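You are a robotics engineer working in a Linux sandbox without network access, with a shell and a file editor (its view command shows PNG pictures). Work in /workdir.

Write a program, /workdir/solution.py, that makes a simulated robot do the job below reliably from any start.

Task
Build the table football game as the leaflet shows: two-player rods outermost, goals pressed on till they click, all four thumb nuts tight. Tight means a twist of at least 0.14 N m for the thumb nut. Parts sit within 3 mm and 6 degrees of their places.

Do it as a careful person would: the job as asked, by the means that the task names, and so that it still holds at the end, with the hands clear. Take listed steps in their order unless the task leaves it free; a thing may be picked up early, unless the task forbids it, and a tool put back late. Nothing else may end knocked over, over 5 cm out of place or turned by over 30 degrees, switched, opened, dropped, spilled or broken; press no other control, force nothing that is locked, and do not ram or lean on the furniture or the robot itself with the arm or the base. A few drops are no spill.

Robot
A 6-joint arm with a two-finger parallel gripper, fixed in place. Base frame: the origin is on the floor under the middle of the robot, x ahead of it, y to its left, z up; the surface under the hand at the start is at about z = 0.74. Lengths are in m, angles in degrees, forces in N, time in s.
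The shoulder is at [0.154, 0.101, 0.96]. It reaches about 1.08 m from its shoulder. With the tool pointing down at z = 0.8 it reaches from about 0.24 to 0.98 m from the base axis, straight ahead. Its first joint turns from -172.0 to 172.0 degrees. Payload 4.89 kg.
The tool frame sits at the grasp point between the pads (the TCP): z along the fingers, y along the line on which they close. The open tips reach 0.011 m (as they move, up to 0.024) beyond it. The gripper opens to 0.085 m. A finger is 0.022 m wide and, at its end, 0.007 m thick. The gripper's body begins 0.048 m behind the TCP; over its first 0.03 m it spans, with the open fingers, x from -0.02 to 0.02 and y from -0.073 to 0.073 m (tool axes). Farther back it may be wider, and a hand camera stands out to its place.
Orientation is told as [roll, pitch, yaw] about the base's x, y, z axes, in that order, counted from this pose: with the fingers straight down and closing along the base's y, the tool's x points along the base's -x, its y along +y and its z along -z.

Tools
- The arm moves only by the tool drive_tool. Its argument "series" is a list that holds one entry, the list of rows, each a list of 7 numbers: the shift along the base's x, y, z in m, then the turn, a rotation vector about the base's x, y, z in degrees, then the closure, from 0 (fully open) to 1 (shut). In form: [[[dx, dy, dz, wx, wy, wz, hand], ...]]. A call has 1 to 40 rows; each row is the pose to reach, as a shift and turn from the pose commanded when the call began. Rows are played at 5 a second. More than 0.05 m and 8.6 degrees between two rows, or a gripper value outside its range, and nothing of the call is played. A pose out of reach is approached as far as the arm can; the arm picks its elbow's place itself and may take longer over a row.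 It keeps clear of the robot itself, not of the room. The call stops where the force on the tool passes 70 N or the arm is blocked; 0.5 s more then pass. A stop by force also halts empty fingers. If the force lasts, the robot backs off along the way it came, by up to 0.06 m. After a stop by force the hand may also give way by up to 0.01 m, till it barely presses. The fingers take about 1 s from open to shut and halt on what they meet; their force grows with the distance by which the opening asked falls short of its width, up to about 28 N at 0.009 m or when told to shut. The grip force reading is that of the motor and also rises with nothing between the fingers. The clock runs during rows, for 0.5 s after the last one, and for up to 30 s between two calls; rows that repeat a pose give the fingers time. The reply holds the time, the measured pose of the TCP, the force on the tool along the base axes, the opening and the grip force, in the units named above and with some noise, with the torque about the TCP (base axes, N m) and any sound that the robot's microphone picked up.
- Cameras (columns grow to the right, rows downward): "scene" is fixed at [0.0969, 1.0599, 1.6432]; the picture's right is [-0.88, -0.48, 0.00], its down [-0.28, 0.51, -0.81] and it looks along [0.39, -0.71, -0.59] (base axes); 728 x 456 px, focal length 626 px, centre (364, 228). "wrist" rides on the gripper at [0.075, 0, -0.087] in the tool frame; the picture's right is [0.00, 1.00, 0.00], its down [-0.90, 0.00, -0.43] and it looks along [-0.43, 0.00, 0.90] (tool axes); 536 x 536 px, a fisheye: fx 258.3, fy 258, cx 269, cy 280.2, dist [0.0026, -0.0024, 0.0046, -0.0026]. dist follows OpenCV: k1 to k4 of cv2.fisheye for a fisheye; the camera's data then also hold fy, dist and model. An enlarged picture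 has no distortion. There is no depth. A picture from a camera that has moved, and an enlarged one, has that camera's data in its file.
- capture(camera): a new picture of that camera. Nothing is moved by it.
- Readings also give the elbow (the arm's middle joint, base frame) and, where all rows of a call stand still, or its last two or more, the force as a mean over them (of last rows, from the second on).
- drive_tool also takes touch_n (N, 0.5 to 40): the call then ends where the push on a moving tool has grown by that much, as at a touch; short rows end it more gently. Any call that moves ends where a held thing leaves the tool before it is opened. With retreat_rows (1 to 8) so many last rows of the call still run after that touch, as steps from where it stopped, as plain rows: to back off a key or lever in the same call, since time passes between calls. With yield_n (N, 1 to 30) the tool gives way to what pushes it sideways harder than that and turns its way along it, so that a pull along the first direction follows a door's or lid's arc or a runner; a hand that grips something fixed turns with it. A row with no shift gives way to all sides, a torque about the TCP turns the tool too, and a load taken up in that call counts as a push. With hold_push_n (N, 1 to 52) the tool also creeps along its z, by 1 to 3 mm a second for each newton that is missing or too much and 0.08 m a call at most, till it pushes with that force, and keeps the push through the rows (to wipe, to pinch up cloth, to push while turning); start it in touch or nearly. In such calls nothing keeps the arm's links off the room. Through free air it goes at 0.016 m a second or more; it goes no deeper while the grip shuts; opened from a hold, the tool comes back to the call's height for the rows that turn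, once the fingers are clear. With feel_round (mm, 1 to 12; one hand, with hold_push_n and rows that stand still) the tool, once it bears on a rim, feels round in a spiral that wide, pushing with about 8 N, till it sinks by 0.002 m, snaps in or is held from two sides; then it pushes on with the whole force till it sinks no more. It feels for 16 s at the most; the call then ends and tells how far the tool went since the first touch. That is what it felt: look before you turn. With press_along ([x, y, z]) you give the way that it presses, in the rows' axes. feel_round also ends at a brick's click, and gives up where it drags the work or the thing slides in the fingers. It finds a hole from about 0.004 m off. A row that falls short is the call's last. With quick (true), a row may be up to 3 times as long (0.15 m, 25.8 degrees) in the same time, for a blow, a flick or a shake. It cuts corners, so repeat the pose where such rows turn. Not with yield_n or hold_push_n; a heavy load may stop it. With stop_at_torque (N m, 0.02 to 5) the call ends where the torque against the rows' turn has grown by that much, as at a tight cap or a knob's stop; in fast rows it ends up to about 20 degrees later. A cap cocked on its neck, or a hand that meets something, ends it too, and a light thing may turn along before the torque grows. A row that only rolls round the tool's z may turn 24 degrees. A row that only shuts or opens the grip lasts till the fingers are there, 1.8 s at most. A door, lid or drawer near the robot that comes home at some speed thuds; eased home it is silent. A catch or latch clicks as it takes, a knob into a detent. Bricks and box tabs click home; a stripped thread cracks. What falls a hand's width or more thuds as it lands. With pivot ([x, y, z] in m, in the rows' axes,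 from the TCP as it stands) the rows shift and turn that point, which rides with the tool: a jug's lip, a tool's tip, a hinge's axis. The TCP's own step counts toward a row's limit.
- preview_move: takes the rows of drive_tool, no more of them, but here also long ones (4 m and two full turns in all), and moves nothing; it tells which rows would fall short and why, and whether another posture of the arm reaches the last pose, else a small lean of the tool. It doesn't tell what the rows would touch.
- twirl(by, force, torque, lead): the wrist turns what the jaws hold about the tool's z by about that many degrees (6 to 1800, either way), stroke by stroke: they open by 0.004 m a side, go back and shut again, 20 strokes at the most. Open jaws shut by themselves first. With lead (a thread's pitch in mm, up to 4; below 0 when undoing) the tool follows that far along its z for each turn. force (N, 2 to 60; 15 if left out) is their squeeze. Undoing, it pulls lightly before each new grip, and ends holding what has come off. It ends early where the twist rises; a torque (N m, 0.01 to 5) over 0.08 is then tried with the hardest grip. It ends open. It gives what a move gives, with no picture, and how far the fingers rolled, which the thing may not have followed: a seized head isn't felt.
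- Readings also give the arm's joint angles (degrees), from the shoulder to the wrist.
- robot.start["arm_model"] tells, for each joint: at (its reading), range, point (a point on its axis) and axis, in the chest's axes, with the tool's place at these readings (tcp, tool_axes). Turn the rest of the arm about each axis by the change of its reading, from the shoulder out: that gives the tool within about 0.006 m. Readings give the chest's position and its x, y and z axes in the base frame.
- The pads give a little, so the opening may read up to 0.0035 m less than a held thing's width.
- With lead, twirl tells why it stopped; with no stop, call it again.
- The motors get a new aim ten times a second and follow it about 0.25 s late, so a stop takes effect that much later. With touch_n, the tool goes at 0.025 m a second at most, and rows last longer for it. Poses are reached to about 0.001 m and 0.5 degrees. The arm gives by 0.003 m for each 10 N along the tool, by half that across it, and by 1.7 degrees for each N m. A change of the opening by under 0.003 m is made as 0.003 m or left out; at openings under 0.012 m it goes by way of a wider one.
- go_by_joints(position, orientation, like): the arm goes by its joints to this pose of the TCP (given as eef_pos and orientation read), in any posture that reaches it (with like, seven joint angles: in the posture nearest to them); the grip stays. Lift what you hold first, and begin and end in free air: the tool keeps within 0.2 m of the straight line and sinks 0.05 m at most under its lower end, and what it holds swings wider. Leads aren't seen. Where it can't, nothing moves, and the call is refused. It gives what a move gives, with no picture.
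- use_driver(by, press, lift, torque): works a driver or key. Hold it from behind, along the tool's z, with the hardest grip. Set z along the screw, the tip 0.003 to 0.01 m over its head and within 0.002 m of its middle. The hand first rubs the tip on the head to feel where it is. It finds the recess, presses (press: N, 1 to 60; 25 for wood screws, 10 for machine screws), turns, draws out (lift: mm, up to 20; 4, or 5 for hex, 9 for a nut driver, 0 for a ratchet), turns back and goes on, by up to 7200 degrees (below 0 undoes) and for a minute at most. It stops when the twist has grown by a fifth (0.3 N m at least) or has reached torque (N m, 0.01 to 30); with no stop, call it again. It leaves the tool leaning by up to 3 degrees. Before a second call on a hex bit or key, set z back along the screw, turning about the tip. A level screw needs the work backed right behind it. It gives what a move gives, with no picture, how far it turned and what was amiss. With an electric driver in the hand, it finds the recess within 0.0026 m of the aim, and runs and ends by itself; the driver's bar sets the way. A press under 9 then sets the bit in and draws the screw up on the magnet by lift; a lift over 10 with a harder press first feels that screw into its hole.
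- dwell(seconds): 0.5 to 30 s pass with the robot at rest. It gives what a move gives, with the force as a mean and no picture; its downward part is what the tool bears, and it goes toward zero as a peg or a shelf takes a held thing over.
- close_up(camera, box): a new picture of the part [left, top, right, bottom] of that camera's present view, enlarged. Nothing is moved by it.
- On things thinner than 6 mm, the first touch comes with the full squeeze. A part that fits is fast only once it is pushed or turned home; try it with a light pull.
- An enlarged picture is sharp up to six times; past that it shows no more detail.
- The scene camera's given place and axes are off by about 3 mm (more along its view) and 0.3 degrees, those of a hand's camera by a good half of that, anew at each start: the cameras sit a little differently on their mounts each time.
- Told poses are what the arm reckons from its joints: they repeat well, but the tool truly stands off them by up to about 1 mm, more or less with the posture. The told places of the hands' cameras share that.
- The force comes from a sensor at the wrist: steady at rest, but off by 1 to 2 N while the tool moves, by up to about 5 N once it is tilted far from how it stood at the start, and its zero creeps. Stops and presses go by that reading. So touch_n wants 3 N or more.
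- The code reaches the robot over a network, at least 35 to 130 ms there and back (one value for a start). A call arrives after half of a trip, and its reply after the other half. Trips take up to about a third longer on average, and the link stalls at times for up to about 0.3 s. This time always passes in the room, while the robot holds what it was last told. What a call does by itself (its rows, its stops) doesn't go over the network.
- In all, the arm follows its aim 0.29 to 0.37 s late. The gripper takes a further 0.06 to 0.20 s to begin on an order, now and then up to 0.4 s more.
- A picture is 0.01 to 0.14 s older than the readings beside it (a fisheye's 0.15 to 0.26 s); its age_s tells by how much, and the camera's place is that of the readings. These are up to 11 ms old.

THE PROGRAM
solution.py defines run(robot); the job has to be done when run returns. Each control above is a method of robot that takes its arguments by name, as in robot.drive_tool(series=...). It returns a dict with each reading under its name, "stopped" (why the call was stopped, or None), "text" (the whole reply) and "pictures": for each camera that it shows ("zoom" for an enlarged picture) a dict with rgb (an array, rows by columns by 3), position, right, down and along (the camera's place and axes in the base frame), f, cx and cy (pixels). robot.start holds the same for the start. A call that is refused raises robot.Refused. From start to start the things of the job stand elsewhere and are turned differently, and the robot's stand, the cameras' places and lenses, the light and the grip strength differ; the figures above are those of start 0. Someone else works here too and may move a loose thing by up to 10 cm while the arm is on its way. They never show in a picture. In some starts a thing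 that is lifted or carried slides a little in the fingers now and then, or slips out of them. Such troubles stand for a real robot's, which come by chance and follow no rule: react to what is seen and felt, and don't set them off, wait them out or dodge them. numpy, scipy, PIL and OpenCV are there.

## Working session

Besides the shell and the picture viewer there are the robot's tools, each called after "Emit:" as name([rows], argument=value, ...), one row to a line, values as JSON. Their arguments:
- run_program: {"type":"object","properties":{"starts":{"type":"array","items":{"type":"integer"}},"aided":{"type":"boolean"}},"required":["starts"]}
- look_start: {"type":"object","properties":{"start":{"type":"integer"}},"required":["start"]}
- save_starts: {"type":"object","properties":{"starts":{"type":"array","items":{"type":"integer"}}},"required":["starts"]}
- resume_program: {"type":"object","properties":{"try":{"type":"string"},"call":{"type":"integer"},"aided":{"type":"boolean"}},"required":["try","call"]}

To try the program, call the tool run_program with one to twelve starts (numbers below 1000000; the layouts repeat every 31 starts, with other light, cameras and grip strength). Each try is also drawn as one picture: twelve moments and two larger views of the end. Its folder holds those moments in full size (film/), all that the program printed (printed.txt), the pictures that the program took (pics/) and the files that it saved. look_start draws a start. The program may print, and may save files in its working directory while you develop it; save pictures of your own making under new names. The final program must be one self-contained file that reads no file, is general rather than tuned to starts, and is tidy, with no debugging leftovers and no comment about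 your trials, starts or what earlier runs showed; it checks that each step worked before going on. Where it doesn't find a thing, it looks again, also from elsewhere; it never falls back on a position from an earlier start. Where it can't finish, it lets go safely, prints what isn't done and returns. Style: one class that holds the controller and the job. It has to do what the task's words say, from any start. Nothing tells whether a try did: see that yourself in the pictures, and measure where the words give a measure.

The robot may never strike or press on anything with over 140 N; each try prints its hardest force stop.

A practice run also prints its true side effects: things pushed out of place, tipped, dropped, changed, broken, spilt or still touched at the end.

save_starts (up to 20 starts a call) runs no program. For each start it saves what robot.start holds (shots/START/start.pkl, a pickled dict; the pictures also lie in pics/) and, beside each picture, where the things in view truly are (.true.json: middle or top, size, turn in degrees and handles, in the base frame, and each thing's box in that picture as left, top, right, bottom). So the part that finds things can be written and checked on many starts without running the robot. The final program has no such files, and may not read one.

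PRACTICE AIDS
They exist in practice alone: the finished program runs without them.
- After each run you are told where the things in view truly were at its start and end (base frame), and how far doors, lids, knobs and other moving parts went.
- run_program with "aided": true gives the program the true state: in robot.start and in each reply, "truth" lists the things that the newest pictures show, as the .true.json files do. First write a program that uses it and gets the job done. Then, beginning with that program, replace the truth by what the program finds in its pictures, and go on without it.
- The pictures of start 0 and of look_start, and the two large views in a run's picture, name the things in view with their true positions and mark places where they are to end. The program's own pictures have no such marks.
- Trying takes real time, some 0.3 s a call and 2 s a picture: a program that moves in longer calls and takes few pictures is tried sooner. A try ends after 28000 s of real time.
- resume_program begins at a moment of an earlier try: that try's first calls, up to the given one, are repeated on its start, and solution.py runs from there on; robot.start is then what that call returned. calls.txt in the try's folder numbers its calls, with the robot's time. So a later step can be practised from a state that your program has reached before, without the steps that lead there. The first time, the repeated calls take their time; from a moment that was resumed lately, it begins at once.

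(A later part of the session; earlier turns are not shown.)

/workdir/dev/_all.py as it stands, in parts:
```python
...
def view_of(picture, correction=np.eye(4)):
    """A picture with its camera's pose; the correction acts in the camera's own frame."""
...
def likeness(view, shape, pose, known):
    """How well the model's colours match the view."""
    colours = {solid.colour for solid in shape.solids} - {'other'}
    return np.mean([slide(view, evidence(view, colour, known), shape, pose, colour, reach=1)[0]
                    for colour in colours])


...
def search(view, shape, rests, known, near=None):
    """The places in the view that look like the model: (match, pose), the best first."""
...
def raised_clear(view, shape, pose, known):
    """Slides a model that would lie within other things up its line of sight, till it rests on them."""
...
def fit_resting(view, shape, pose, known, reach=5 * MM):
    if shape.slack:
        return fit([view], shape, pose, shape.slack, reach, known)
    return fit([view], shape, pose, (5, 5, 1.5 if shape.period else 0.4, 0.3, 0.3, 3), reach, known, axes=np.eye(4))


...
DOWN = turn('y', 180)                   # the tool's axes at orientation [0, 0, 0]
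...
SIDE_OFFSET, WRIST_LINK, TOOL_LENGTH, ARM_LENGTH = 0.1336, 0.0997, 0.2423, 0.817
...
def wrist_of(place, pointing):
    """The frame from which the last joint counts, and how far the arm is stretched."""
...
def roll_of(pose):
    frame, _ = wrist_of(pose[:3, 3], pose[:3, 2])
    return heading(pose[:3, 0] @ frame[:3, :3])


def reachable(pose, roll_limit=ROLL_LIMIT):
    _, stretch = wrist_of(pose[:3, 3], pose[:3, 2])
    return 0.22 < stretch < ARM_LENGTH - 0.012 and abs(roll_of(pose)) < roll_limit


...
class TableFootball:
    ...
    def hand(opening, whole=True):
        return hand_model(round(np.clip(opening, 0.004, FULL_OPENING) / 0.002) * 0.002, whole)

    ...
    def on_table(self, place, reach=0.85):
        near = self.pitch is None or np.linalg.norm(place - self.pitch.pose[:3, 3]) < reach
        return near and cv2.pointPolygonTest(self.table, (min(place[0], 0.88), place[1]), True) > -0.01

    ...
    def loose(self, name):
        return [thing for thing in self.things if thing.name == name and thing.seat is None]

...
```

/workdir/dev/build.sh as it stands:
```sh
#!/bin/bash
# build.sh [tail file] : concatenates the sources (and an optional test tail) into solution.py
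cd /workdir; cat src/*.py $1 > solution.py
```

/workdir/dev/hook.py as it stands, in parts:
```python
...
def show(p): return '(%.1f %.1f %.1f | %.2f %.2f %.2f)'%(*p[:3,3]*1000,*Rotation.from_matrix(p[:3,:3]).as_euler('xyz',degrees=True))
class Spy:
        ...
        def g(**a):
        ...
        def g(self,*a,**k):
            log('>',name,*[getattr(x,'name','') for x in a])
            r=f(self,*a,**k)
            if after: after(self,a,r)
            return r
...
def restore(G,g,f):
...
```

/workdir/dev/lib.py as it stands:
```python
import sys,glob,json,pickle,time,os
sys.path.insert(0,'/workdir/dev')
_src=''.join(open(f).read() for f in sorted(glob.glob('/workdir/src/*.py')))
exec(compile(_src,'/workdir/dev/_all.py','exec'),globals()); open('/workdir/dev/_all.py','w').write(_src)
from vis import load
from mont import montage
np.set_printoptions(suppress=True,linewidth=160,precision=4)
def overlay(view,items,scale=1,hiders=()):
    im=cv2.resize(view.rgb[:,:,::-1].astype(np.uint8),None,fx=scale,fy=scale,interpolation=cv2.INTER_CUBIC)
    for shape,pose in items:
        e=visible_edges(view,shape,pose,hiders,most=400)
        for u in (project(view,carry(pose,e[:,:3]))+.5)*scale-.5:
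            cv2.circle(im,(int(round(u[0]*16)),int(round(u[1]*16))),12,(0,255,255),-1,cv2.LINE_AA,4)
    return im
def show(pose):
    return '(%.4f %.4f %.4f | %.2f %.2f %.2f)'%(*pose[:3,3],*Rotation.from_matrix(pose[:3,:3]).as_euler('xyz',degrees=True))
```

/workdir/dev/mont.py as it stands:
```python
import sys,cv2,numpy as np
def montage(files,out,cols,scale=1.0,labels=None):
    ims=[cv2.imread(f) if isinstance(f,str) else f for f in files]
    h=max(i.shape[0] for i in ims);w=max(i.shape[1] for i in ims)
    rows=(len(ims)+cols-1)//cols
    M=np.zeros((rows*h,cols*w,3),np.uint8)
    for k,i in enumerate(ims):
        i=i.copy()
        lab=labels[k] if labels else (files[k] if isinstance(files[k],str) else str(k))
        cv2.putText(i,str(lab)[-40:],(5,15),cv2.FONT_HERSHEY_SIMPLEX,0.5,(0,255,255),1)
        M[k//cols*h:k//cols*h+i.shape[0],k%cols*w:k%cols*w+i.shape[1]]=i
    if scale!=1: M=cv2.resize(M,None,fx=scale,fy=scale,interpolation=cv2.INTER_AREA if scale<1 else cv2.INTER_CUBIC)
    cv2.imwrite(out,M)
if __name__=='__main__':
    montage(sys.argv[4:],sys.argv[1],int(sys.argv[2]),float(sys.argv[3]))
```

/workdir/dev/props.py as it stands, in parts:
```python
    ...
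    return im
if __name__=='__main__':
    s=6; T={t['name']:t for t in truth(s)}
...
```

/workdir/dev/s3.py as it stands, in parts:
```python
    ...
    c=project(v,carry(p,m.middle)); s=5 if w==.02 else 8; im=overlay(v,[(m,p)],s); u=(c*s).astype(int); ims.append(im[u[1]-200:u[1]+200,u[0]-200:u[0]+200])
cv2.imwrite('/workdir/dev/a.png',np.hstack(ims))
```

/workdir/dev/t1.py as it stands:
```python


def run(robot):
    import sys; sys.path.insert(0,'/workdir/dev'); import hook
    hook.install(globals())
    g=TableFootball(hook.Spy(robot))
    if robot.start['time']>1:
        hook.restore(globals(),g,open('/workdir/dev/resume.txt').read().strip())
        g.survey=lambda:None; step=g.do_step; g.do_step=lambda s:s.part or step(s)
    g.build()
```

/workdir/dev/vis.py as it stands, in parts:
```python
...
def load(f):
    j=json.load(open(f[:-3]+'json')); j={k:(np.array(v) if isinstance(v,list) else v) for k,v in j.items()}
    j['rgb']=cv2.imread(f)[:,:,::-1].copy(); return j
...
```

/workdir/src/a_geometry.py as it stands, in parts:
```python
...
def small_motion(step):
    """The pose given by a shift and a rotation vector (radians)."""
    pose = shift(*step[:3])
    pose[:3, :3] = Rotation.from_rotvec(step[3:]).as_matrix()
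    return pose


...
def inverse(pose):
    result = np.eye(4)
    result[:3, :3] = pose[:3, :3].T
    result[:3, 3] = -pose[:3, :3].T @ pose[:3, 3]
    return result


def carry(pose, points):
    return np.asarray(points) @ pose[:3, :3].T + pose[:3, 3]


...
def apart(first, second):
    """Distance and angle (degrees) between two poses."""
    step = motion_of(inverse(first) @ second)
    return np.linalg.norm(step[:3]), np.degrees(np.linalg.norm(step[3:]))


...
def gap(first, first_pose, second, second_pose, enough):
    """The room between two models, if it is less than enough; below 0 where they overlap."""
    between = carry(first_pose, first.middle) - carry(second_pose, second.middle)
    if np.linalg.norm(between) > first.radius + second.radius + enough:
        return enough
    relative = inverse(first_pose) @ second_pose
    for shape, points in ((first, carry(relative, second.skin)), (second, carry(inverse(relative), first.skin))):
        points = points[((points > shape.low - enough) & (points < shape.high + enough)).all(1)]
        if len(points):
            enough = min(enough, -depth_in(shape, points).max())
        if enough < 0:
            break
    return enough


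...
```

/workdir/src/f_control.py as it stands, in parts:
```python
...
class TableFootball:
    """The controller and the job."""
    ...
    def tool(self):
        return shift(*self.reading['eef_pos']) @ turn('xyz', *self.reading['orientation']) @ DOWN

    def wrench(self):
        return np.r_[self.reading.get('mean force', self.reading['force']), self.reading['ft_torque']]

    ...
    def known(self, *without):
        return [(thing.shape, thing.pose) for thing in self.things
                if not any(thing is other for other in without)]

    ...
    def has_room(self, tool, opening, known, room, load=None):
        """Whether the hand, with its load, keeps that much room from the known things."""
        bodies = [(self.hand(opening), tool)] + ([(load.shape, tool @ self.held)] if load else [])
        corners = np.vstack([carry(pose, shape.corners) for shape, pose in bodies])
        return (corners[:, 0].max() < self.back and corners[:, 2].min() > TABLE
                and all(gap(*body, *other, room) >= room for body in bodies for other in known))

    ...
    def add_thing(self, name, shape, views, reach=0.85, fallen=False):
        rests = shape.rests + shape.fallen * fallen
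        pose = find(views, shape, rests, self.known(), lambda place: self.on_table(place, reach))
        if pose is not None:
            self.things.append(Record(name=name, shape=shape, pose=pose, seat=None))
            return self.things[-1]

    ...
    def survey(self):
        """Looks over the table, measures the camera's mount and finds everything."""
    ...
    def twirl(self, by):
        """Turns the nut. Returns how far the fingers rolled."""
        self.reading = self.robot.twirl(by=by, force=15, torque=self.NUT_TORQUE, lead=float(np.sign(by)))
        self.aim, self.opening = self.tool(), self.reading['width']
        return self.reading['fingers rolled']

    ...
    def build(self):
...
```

Emit:
run_program(starts=[0,2,3,4])

```text
start 0: the program crashed; ended at 64 s after 20 calls; force stops 0; side effects: none; picture: runs/014_start0/film.png
truly, at the start (base frame, m): end wall middle [0.977, -0.25, 0.768], turned 8.0 degrees; side wall middle [0.644, -0.556, 0.773], turned -13.0 degrees; top rail middle [0.62, -0.663, 0.769], turned -13.0 degrees; red score bar middle [0.654, 0.386, 0.753], turned 87.0 degrees; small white ball middle [0.81, 0.277, 0.75], turned 122.0 degrees; end wall middle [0.49, -0.129, 0.768], turned 156.0 degrees; side wall middle [0.632, -0.61, 0.773], turned -13.0 degrees; top rail middle [0.608, -0.716, 0.769], turned -13.0 degrees; blue score bar middle [0.487, 0.428, 0.753], turned -164.0 degrees; small white ball middle [0.785, 0.382, 0.762], turned -95.0 degrees; red two-player rod middle [0.626, 0.142, 0.78], turned -86.0 degrees; blue three-player rod middle [0.62, 0.242, 0.78], turned -86.0 degrees; red three-player rod middle [0.629, 0.092, 0.78], turned -86.0 degrees; blue two-player rod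 middle [0.667, 0.443, 0.771], turned -92.0 degrees; red goal middle [0.359, 0.271, 0.757], turned 43.0 degrees; blue goal middle [0.669, 0.311, 0.757], turned -88.0 degrees
truly, at the end (base frame, m): end wall middle [0.977, -0.25, 0.768], turned 8.0 degrees; side wall middle [0.644, -0.556, 0.773], turned -13.0 degrees; top rail middle [0.62, -0.663, 0.769], turned -13.0 degrees; red score bar middle [0.654, 0.386, 0.753], turned 87.0 degrees; small white ball middle [0.81, 0.277, 0.75], turned 122.0 degrees; end wall middle [0.49, -0.129, 0.768], turned 156.0 degrees; side wall middle [0.632, -0.61, 0.773], turned -13.0 degrees; top rail middle [0.608, -0.716, 0.769], turned -13.0 degrees; blue score bar middle [0.487, 0.428, 0.753], turned -164.0 degrees; small white ball middle [0.785, 0.382, 0.762], turned -95.0 degrees; red two-player rod middle [0.626, 0.142, 0.78], turned -86.0 degrees; blue three-player rod middle [0.62, 0.242, 0.78], turned -86.0 degrees; red three-player rod middle [0.629, 0.092, 0.78], turned -86.0 degrees; blue two-player rod middle [0.667, 0.443, 0.771], turned -92.0 degrees; red goal middle [0.359, 0.271, 0.757], turned 43.0 degrees; blue goal middle [0.669, 0.311, 0.757], turned -88.0 degrees
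Traceback (most recent call last):
  File "solution.py", line 1431, in run
    g.build()
    ~~~~~~~^^
  File "solution.py", line 1413, in build
    self.do_step(step)
    ~~~~~~~~~~~~^^^^^^
  File "/workdir/dev/hook.py", line 71, in mystep
    r=done(self,step); save(self); return r
  File "/workdir/dev/hook.py", line 31, in g
    r=f(self,*a,**k)
  File "solution.py", line 1394, in do_step
    self.pick(min(parts, key=lambda part: getattr(self.plan(part, goal), 'cost', np.inf)), goal)
    ~~~~~~~~~^^^^^^^^^^^^^^^^^^^^^^^^^^^^^^^^^^^^^^^^^^^^^^^^^^^^^^^^^^^^^^^^^^^^^^^^^^^^^^^^^^^
  File "/workdir/dev/hook.py", line 31, in g
    r=f(self,*a,**k)
  File "solution.py", line 1200, in pick
    seen = self.locate(part, view)
  File "/workdir/dev/hook.py", line 31, in g
    r=f(self,*a,**k)
  File "solution.py", line 1106, in locate
    rests = part.shape.rests + part.shape.fallen * (part.pose[2, 2] < 0.9)
                               ~~~~~~~~~~~~~~~~~~^~~~~~~~~~~~~~~~~~~~~~~~~
TypeError: can't multiply sequence by non-int of type 'numpy.bool'

start 2: the program crashed; ended at 61 s after 20 calls; force stops 0; side effects: none; picture: runs/014_start2/film.png
truly, at the start (base frame, m): end wall middle [0.581, -0.162, 0.768], turned 16.0 degrees; side wall middle [0.655, -0.468, 0.773], turned -2.0 degrees; top rail middle [0.651, -0.578, 0.769], turned -2.0 degrees; red score bar middle [0.798, 0.452, 0.753], turned 28.0 degrees; small white ball middle [0.584, 0.424, 0.75], turned 115.0 degrees; end wall middle [0.717, -0.36, 0.768], turned -97.0 degrees; side wall middle [0.653, -0.524, 0.773], turned -2.0 degrees; top rail middle [0.65, -0.632, 0.769], turned -2.0 degrees; blue score bar middle [0.703, 0.457, 0.753], turned -145.0 degrees; small white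 ball middle [0.818, 0.454, 0.75], turned -37.0 degrees; red two-player rod middle [0.747, 0.2, 0.78], turned -90.0 degrees; blue three-player rod middle [0.747, 0.3, 0.78], turned -90.0 degrees; red three-player rod middle [0.747, 0.15, 0.78], turned -90.0 degrees; blue two-player rod middle [0.915, 0.369, 0.771], turned 0.0 degrees; red goal middle [0.534, 0.266, 0.757], turned 66.0 degrees; blue goal middle [0.75, 0.365, 0.757], turned -87.0 degrees
truly, at the end (base frame, m): end wall middle [0.581, -0.162, 0.768], turned 16.0 degrees; side wall middle [0.655, -0.468, 0.773], turned -2.0 degrees; top rail middle [0.651, -0.578, 0.769], turned -2.0 degrees; red score bar middle [0.798, 0.452, 0.753], turned 28.0 degrees; small white ball middle [0.584, 0.424, 0.75], turned 115.0 degrees; end wall middle [0.717, -0.36, 0.768], turned -97.0 degrees; side wall middle [0.653, -0.524, 0.773], turned -2.0 degrees; top rail middle [0.65, -0.632, 0.769], turned -2.0 degrees; blue score bar middle [0.703, 0.457, 0.753], turned -145.0 degrees; small white ball middle [0.818, 0.454, 0.75], turned -37.0 degrees; red two-player rod middle [0.747, 0.2, 0.78], turned -90.0 degrees; blue three-player rod middle [0.747, 0.3, 0.78], turned -90.0 degrees; red three-player rod middle [0.747, 0.15, 0.78], turned -90.0 degrees; blue two-player rod middle [0.915, 0.369, 0.771], turned 0.0 degrees; red goal middle [0.534, 0.266, 0.757], turned 66.0 degrees; blue goal middle [0.75, 0.365, 0.757], turned -87.0 degrees
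Traceback (most recent call last):
  File "solution.py", line 1431, in run
    g.build()
    ~~~~~~~^^
  File "solution.py", line 1413, in build
    self.do_step(step)
    ~~~~~~~~~~~~^^^^^^
  File "/workdir/dev/hook.py", line 71, in mystep
    r=done(self,step); save(self); return r
  File "/workdir/dev/hook.py", line 31, in g
    r=f(self,*a,**k)
  File "solution.py", line 1394, in do_step
    self.pick(min(parts, key=lambda part: getattr(self.plan(part, goal), 'cost', np.inf)), goal)
    ~~~~~~~~~^^^^^^^^^^^^^^^^^^^^^^^^^^^^^^^^^^^^^^^^^^^^^^^^^^^^^^^^^^^^^^^^^^^^^^^^^^^^^^^^^^^
  File "/workdir/dev/hook.py", line 31, in g
    r=f(self,*a,**k)
  File "solution.py", line 1200, in pick
    seen = self.locate(part, view)
  File "/workdir/dev/hook.py", line 31, in g
    r=f(self,*a,**k)
  File "solution.py", line 1106, in locate
    rests = part.shape.rests + part.shape.fallen * (part.pose[2, 2] < 0.9)
                               ~~~~~~~~~~~~~~~~~~^~~~~~~~~~~~~~~~~~~~~~~~~
TypeError: can't multiply sequence by non-int of type 'numpy.bool'

start 3: the program crashed; ended at 64 s after 20 calls; force stops 0; side effects: none; picture: runs/014_start3/film.png
truly, at the start (base frame, m): end wall middle [0.608, -0.463, 0.768], turned 72.0 degrees; side wall middle [0.606, -0.567, 0.773], turned -6.0 degrees; top rail middle [0.595, -0.676, 0.769], turned -6.0 degrees; red score bar middle [0.456, 0.247, 0.753], turned 110.0 degrees; small white ball middle [0.675, 0.374, 0.75], turned -142.0 degrees; end wall middle [0.896, -0.535, 0.768], turned 29.0 degrees; side wall middle [0.6, -0.622, 0.773], turned -6.0 degrees; top rail middle [0.589, -0.73, 0.769], turned -6.0 degrees; blue score bar middle [0.523, 0.437, 0.753], turned -126.0 degrees; small white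 ball middle [0.566, 0.291, 0.75], turned -103.0 degrees; red two-player rod middle [0.622, 0.094, 0.78], turned -91.0 degrees; blue three-player rod middle [0.624, 0.194, 0.78], turned -91.0 degrees; red three-player rod middle [0.621, 0.044, 0.78], turned -91.0 degrees; blue two-player rod middle [0.623, 0.144, 0.78], turned -91.0 degrees; red goal middle [0.328, 0.289, 0.757], turned 70.0 degrees; blue goal middle [0.654, 0.27, 0.757], turned -87.0 degrees
truly, at the end (base frame, m): end wall middle [0.608, -0.463, 0.768], turned 72.0 degrees; side wall middle [0.606, -0.567, 0.773], turned -6.0 degrees; top rail middle [0.595, -0.676, 0.769], turned -6.0 degrees; red score bar middle [0.456, 0.247, 0.753], turned 110.0 degrees; small white ball middle [0.675, 0.374, 0.75], turned -142.0 degrees; end wall middle [0.896, -0.535, 0.768], turned 29.0 degrees; side wall middle [0.6, -0.622, 0.773], turned -6.0 degrees; top rail middle [0.589, -0.73, 0.769], turned -6.0 degrees; blue score bar middle [0.523, 0.437, 0.753], turned -126.0 degrees; small white ball middle [0.566, 0.291, 0.75], turned -103.0 degrees; red two-player rod middle [0.622, 0.094, 0.78], turned -91.0 degrees; blue three-player rod middle [0.624, 0.194, 0.78], turned -91.0 degrees; red three-player rod middle [0.621, 0.044, 0.78], turned -91.0 degrees; blue two-player rod middle [0.623, 0.144, 0.78], turned -91.0 degrees; red goal middle [0.328, 0.289, 0.757], turned 70.0 degrees; blue goal middle [0.654, 0.27, 0.757], turned -87.0 degrees
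Traceback (most recent call last):
  File "solution.py", line 1431, in run
    g.build()
    ~~~~~~~^^
  File "solution.py", line 1413, in build
    self.do_step(step)
    ~~~~~~~~~~~~^^^^^^
  File "/workdir/dev/hook.py", line 71, in mystep
    r=done(self,step); save(self); return r
  File "/workdir/dev/hook.py", line 31, in g
    r=f(self,*a,**k)
  File "solution.py", line 1394, in do_step
    self.pick(min(parts, key=lambda part: getattr(self.plan(part, goal), 'cost', np.inf)), goal)
    ~~~~~~~~~^^^^^^^^^^^^^^^^^^^^^^^^^^^^^^^^^^^^^^^^^^^^^^^^^^^^^^^^^^^^^^^^^^^^^^^^^^^^^^^^^^^
  File "/workdir/dev/hook.py", line 31, in g
    r=f(self,*a,**k)
  File "solution.py", line 1200, in pick
    seen = self.locate(part, view)
  File "/workdir/dev/hook.py", line 31, in g
    r=f(self,*a,**k)
  File "solution.py", line 1106, in locate
    rests = part.shape.rests + part.shape.fallen * (part.pose[2, 2] < 0.9)
                               ~~~~~~~~~~~~~~~~~~^~~~~~~~~~~~~~~~~~~~~~~~~
TypeError: can't multiply sequence by non-int of type 'numpy.bool'

start 4: the program crashed; ended at 64 s after 20 calls; force stops 0; side effects: none; picture: runs/014_start4/film.png
truly, at the start (base frame, m): end wall middle [0.573, -0.196, 0.768], turned 91.0 degrees; side wall middle [0.604, -0.34, 0.773], turned 0.0 degrees; top rail middle [0.605, -0.45, 0.769], turned 0.0 degrees; red score bar middle [0.585, 0.541, 0.753], turned -60.0 degrees; small white ball middle [0.611, 0.683, 0.75], turned -99.0 degrees; end wall middle [0.689, -0.264, 0.768], turned -89.0 degrees; side wall middle [0.605, -0.396, 0.773], turned 0.0 degrees; top rail middle [0.605, -0.504, 0.769], turned 0.0 degrees; blue score bar middle [0.467, 0.599, 0.753], turned -119.0 degrees; small white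 ball middle [0.719, 0.545, 0.75], turned -144.0 degrees; red two-player rod middle [0.674, 0.35, 0.78], turned -86.0 degrees; blue three-player rod middle [0.666, 0.449, 0.78], turned -86.0 degrees; red three-player rod middle [0.677, 0.3, 0.78], turned -86.0 degrees; blue two-player rod middle [0.67, 0.399, 0.78], turned -86.0 degrees; red goal middle [0.436, 0.466, 0.757], turned -148.0 degrees; blue goal middle [0.507, 0.688, 0.757], turned 70.0 degrees
truly, at the end (base frame, m): end wall middle [0.573, -0.196, 0.768], turned 91.0 degrees; side wall middle [0.604, -0.34, 0.773], turned 0.0 degrees; top rail middle [0.605, -0.45, 0.769], turned 0.0 degrees; red score bar middle [0.585, 0.541, 0.753], turned -60.0 degrees; small white ball middle [0.611, 0.683, 0.75], turned -99.0 degrees; end wall middle [0.689, -0.264, 0.768], turned -89.0 degrees; side wall middle [0.605, -0.396, 0.773], turned 0.0 degrees; top rail middle [0.605, -0.504, 0.769], turned 0.0 degrees; blue score bar middle [0.467, 0.599, 0.753], turned -119.0 degrees; small white ball middle [0.719, 0.545, 0.75], turned -144.0 degrees; red two-player rod middle [0.674, 0.35, 0.78], turned -86.0 degrees; blue three-player rod middle [0.666, 0.449, 0.78], turned -86.0 degrees; red three-player rod middle [0.677, 0.3, 0.78], turned -86.0 degrees; blue two-player rod middle [0.67, 0.399, 0.78], turned -86.0 degrees; red goal middle [0.436, 0.466, 0.757], turned -148.0 degrees; blue goal middle [0.507, 0.688, 0.757], turned 70.0 degrees
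Traceback (most recent call last):
  File "solution.py", line 1431, in run
    g.build()
    ~~~~~~~^^
  File "solution.py", line 1413, in build
    self.do_step(step)
    ~~~~~~~~~~~~^^^^^^
  File "/workdir/dev/hook.py", line 71, in mystep
    r=done(self,step); save(self); return r
  File "/workdir/dev/hook.py", line 31, in g
    r=f(self,*a,**k)
  File "solution.py", line 1394, in do_step
    self.pick(min(parts, key=lambda part: getattr(self.plan(part, goal), 'cost', np.inf)), goal)
    ~~~~~~~~~^^^^^^^^^^^^^^^^^^^^^^^^^^^^^^^^^^^^^^^^^^^^^^^^^^^^^^^^^^^^^^^^^^^^^^^^^^^^^^^^^^^
  File "/workdir/dev/hook.py", line 31, in g
    r=f(self,*a,**k)
  File "solution.py", line 1200, in pick
    seen = self.locate(part, view)
  File "/workdir/dev/hook.py", line 31, in g
    r=f(self,*a,**k)
  File "solution.py", line 1106, in locate
    rests = part.shape.rests + part.shape.fallen * (part.pose[2, 2] < 0.9)
                               ~~~~~~~~~~~~~~~~~~^~~~~~~~~~~~~~~~~~~~~~~~~
TypeError: can't multiply sequence by non-int of type 'numpy.bool'
```

```bash
cd /workdir && python3 - <<'E'
p='src/f_control.py'; s=open(p).read()
s=s.replace("part.shape.rests + part.shape.fallen * (part.pose[2, 2] < 0.9)","part.shape.rests + (part.shape.fallen if part.pose[2, 2] < 0.9 else [])")
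s=s.replace("shape.rests + shape.fallen * fallen","shape.rests + (shape.fallen if fallen else [])")
open(p,'w').write(s)
E
cat > dev/mock.py <<'E'
"""Control flow and planning against a kinematic stand-in, from a saved survey."""
from lib import *
import hook
class Mock:
    class Refused(Exception): pass
    def __init__(s,aim):
        s.pose=aim; s.w=0.085; s.n=0; s.g=None; s.F=0; s.start=s.rep(); s.seat=None; s.rows=0; s.tw=0
    def rep(s,**k):
        o=Rotation.from_matrix((s.pose@inverse(DOWN))[:3,:3]).as_euler('xyz',degrees=True)
        return dict({'eef_pos':list(s.pose[:3,3]),'orientation':list(o),'force':[0,0,s.F],'ft_torque':[0,0,0],'width':s.w,'stopped':None,'text':'heard: snap','time':0},**k)
    def drive_tool(s,series,quick=False,**k):
        rows=np.array(series[0]); assert 1<=len(rows)<=40; s.rows+=len(rows); s.n+=1
        prev=s.pose; base=s.pose
        for r in rows:
            p=small_motion(np.r_[0,0,0,np.radians(r[3:6])])@base; p[:3,3]=base[:3,3]+r[:3]
            d,a=apart(prev,p); assert d<=0.05*(3 if quick else 1) and a<=8.6*(3 if quick else 1),(d,a); prev=p
            if not reachable(p,175.5) and wrist_of(p[:3,3],p[:3,2])[1]>ARM_LENGTH-0.008 or abs(roll_of(p))>175: print('   unreachable row',show(p),roll_of(p))
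            if quick and not s.g.has_room(p,max(s.w,0.085*(1-r[6])),s.g.known(s.g.load),-0.003,s.g.load): print('   collides',show(p))
        s.pose=p; w=0.085*(1-rows[-1,6])
        s.w=max(w,s.target) if w==0 else w
        s.F=5 if s.seat is not None and s.g.load and (inverse(s.g.pitch.pose)@s.pose@s.g.held)[2,3]<s.seat[2,3]+0.0005 else 0
        return s.rep()
    def twirl(s,by,**k): return s.rep(**{'fingers rolled':by,'stopped':'twist' if by>200 else None})
def go(f,verbose=False):
    st=pickle.load(open(f,'rb')); m=Mock(st['aim']); g=TableFootball(m); m.g=g
    hook.restore(globals(),g,f); g.survey=lambda:None
    g.look=lambda:None; g.measure_load=lambda v:None; g.measure_board=lambda v:None
    def loc(p,v): m.target=g.kinds[p.name].width; return True
    g.locate=loc
    def sits(p,seat,v): p.pose=g.pitch.pose@seat; return True
    g.sits=sits
    low=g.lower
    def lower(seat,*a): m.seat=seat; low(seat,*a); m.seat=None
    g.lower=lower
    notes=[]
    pick=g.pick
    def mypick(part,goal):
        pick(part,goal); t=np.degrees(np.arccos(-g.aim[2,2])); c=np.linalg.norm(carry(g.held,part.shape.heart)[:2])
        if t>3: notes.append('%s lean %.0f'%(part.name,t))
    g.pick=mypick
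    sa=g.set_aside
    def mysa(): p=g.load; sa(); notes.append('aside %.2f,%.2f'%tuple(p.pose[:2,3]))
    g.set_aside=mysa
    step=g.do_step; g.do_step=lambda s:s.part or step(s)
    t0=time.time(); g.build(); print(f,'%.0fs'%(time.time()-t0),m.n,'calls',*notes,sep=' | ')
if __name__=='__main__':
    for f in sys.argv[1:]: go(f)
E
dev/build.sh dev/t1.py; cd dev; python3 mock.py ../runs/014_start*/state18.pkl 2>&1 | tail -30
```

```text
/workdir/dev/mock.py:38: RuntimeWarning: invalid value encountered in arccos
  pick(part,goal); t=np.degrees(np.arccos(-g.aim[2,2])); c=np.linalg.norm(carry(g.held,part.shape.heart)[:2])
thumb nut: there is no way to hold it
thumb nut: there is no way to hold it
thumb nut: there is no way to hold it
thumb nut: there is no way to hold it
thumb nut: there is no way to hold it
thumb nut: there is no way to hold it
thumb nut: there is no way to hold it
thumb nut: there is no way to hold it
thumb nut: there is no way to hold it
thumb nut: there is no way to hold it
thumb nut: there is no way to hold it
thumb nut: there is no way to hold it
the thumb nut could not be fitted
Not done: ['thumb nut', 'red score bar', 'blue score bar', 'ball', 'ball']
../runs/014_start0/state18.pkl | 39s | 239 | calls | end wall lean 19 | blue two-player rod lean 12 | top rail lean 10
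   collides (0.6556 -0.4690 0.8069 | 179.53 0.14 -2.02)
   collides (0.6543 -0.5250 0.8074 | -179.97 -0.02 -1.95)
Not done: []
../runs/014_start2/state18.pkl | 8s | 298 | calls | blue two-player rod lean 22 | thumb nut lean 20 | aside 0.87,-0.39 | thumb nut lean 10 | aside 0.87,-0.36 | thumb nut lean 10 | aside 0.87,-0.36 | ball lean 20
   collides (0.5993 -0.6231 0.8069 | 179.66 -0.08 -5.95)
the thumb nut could not be fitted
Not done: ['thumb nut', 'thumb nut', 'thumb nut', 'red score bar', 'blue score bar', 'ball', 'ball']
../runs/014_start3/state18.pkl | 12s | 310 | calls | end wall lean 30 | red three-player rod lean 8 | top rail lean 10 | thumb nut lean 10 | aside 0.84,-0.54 | thumb nut lean 10 | aside 0.84,-0.54 | thumb nut lean 10 | aside 0.84,-0.54 | thumb nut lean 10 | aside 0.84,-0.54 | thumb nut lean 10 | aside 0.84,-0.54 | thumb nut lean 10 | aside 0.84,-0.54 | thumb nut lean 10 | aside 0.84,-0.54 | thumb nut lean 10 | aside 0.84,-0.54 | thumb nut lean 10 | aside 0.84,-0.54 | thumb nut lean 10 | aside 0.84,-0.54 | thumb nut lean 10 | aside 0.84,-0.54 | thumb nut lean 10 | aside 0.84,-0.54
   collides (0.6032 -0.3962 0.8069 | 179.59 -0.15 0.42)
Not done: []
../runs/014_start4/state18.pkl | 7s | 278 | calls | thumb nut lean 10 | aside 0.87,-0.39
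```

```bash
cd /workdir && grep -A28 correction runs/014_start0/log.txt | grep -E 'corr|board|leaflet|nut|ball|tray|rack'; grep -A28 correction runs/014_start2/log.txt | grep -E 'corr|board|leaflet|nut|ball|tray|two-pl'
```

```text
  correction (1.5 1.0 -1.9 | -0.02 0.03 -0.01) back 1.0195295954221928
   board (661.9 -158.8 759.9 | -0.05 0.01 -89.86)
   leaflet (852.1 183.0 739.9 | 0.01 0.01 0.11)
   rod rack (648.3 169.6 741.9 | -0.07 0.00 93.88)
   wall rack (628.6 -619.8 739.9 | -0.00 -0.04 167.49)
   tray (780.9 361.5 738.2 | -0.00 0.07 0.26)
   peg board (595.0 658.5 740.4 | 0.01 0.16 0.26)
   ball (786.8 385.8 740.0 | 0.00 -0.00 0.00)
   ball (807.4 277.6 740.0 | 0.00 0.00 5.00)
   thumb nut (764.9 -387.6 740.1 | -0.06 0.02 -5.00)
   thumb nut (810.4 -141.6 740.1 | -0.01 -0.04 -5.00)
   thumb nut (848.2 -436.0 740.1 | -0.02 -0.04 -7.50)
   thumb nut (858.5 -178.9 740.1 | -0.01 -0.05 0.00)
  correction (-0.2 0.1 0.2 | 0.09 -0.05 -0.02) back 1.1219122592345183
   board (764.3 -110.9 760.0 | 0.00 -0.02 -90.21)
   leaflet (951.2 248.3 739.7 | -0.03 -0.02 -1.05)
   tray (882.9 428.3 739.3 | -0.09 0.07 0.35)
   peg board (699.9 707.3 739.6 | -0.00 -0.22 -0.41)
   red two-player rod (772.0 199.5 792.4 | -0.44 2.54 -90.41)
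   blue two-player rod (914.9 390.3 786.7 | 12.13 -0.03 -0.90)
   ball (819.2 451.9 740.0 | 0.00 0.00 0.00)
   ball (307.0 -75.8 740.0 | 0.00 -0.00 0.00)
   thumb nut (948.1 -14.2 740.1 | -0.00 -0.05 -0.00)
   thumb nut (966.0 -382.0 740.0 | -0.02 -0.04 6.30)
   thumb nut (960.9 -210.6 740.1 | 0.01 -0.04 -2.50)
   thumb nut (999.3 -128.4 740.0 | -0.00 -0.01 5.00)
```

```bash
cd /workdir && python3 - <<'E'
p='src/a_geometry.py'; s=open(p).read()
s=s.replace("""        if enough < 0:
            break
""","")
open(p,'w').write(s)
E
cat > dev/sv.py <<'E'
"""Replays the survey of a run through the real code."""
from lib import *
import hook
class Replay:
    class Refused(Exception): pass
    def __init__(s,run):
        s.fs=sorted(glob.glob(f'/workdir/runs/{run}/pics/*wrist.png'))[1:]; s.n=0
        s.start={'eef_pos':[0,0,1],'orientation':[0,0,0],'force':[0,0,0],'ft_torque':[0,0,0],'width':.085}
def replay(run):
    r=Replay(run); g=TableFootball(r); V=[]
    g.travel=lambda p:None
    def look():
        v=view_of(load(r.fs.pop(0)),g.correction)
        cam=np.eye(4); cam[:3,:3]=np.array([[0,1,0],[-.903,0,-.43],[-.43,0,.903]]).T; cam[:3,3]=.075,0,-.087
        v.hiders=[(g.hand(.085,False),v.told@inverse(cam))]; V.append(v); return v
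    g.look=look; g.survey(); return g,V
if __name__=='__main__':
    g,V=replay(sys.argv[1])
    for t in g.things: print(t.name,show(t.pose))
    montage([overlay(v,g.known(),1.2) for v in V[:5]],'/workdir/dev/a.png',3)
    m=g.kinds['ball'].shape; kn=g.known(*g.loose('ball'))
    for i,v in enumerate(V[:5]):
        for match,p in search(v,m,m.rests,kn)[:4]:
            q,sh,n=fit_resting(v,m,raised_clear(v,m,p,kn),kn); print(i,round(match,2),q[:3,3].round(3),round(sh,2),n,round(likeness(v,m,q,kn),2),g.on_table(q[:3,3]))
E
cd dev; python3 sv.py 014_start2 | tail -24
```

```text
top rail (0.6501 -0.6327 0.7655 | 0.02 0.04 -1.99)
top rail (0.6521 -0.5789 0.7646 | -0.07 0.02 -1.93)
ball (0.3070 -0.0758 0.7400 | 0.00 -0.00 0.00)
ball (0.8192 0.4519 0.7400 | 0.00 0.00 0.00)
thumb nut (0.9481 -0.0142 0.7401 | -0.00 -0.05 -0.00)
thumb nut (0.9660 -0.3820 0.7400 | -0.02 -0.04 6.30)
thumb nut (0.9609 -0.2106 0.7401 | 0.01 -0.04 -2.50)
thumb nut (0.9993 -0.1284 0.7400 | -0.00 -0.01 5.00)
0 0.62 [1.102 0.454 0.74 ] 0.38 32 0.62 True
0 0.59 [0.82  0.455 0.74 ] 0.47 36 0.55 True
0 0.42 [0.688 0.593 0.758] 0.35 40 0.41 True
0 0.36 [0.582 0.42  0.74 ] 0.44 36 0.37 True
1 0.58 [0.819 0.452 0.74 ] 0.61 23 0.61 True
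1 0.58 [0.585 0.423 0.74 ] 0.42 40 0.54 True
1 0.31 [0.69  0.323 0.74 ] 0.0 9 0.31 True
1 0.29 [0.822 0.617 0.74 ] 0.0 10 0.29 True
2 0.51 [1.097 0.049 0.74 ] 0.56 27 0.48 True
2 0.36 [0.684 0.254 0.74 ] 0.0 14 0.35 True
2 0.36 [0.684 0.191 0.74 ] 0.19 16 0.33 True
2 0.3 [0.71  0.321 0.748] 0.0 6 0.29 True
3 0.66 [ 0.307 -0.076  0.74 ] 0.41 29 0.65 True
3 0.62 [ 0.604 -0.22   0.74 ] 0.0 6 0.62 True
3 0.61 [ 0.604 -0.22   0.74 ] 0.0 10 0.61 True
3 0.29 [ 0.599 -0.191  0.74 ] 0.0 0 0.29 True
```

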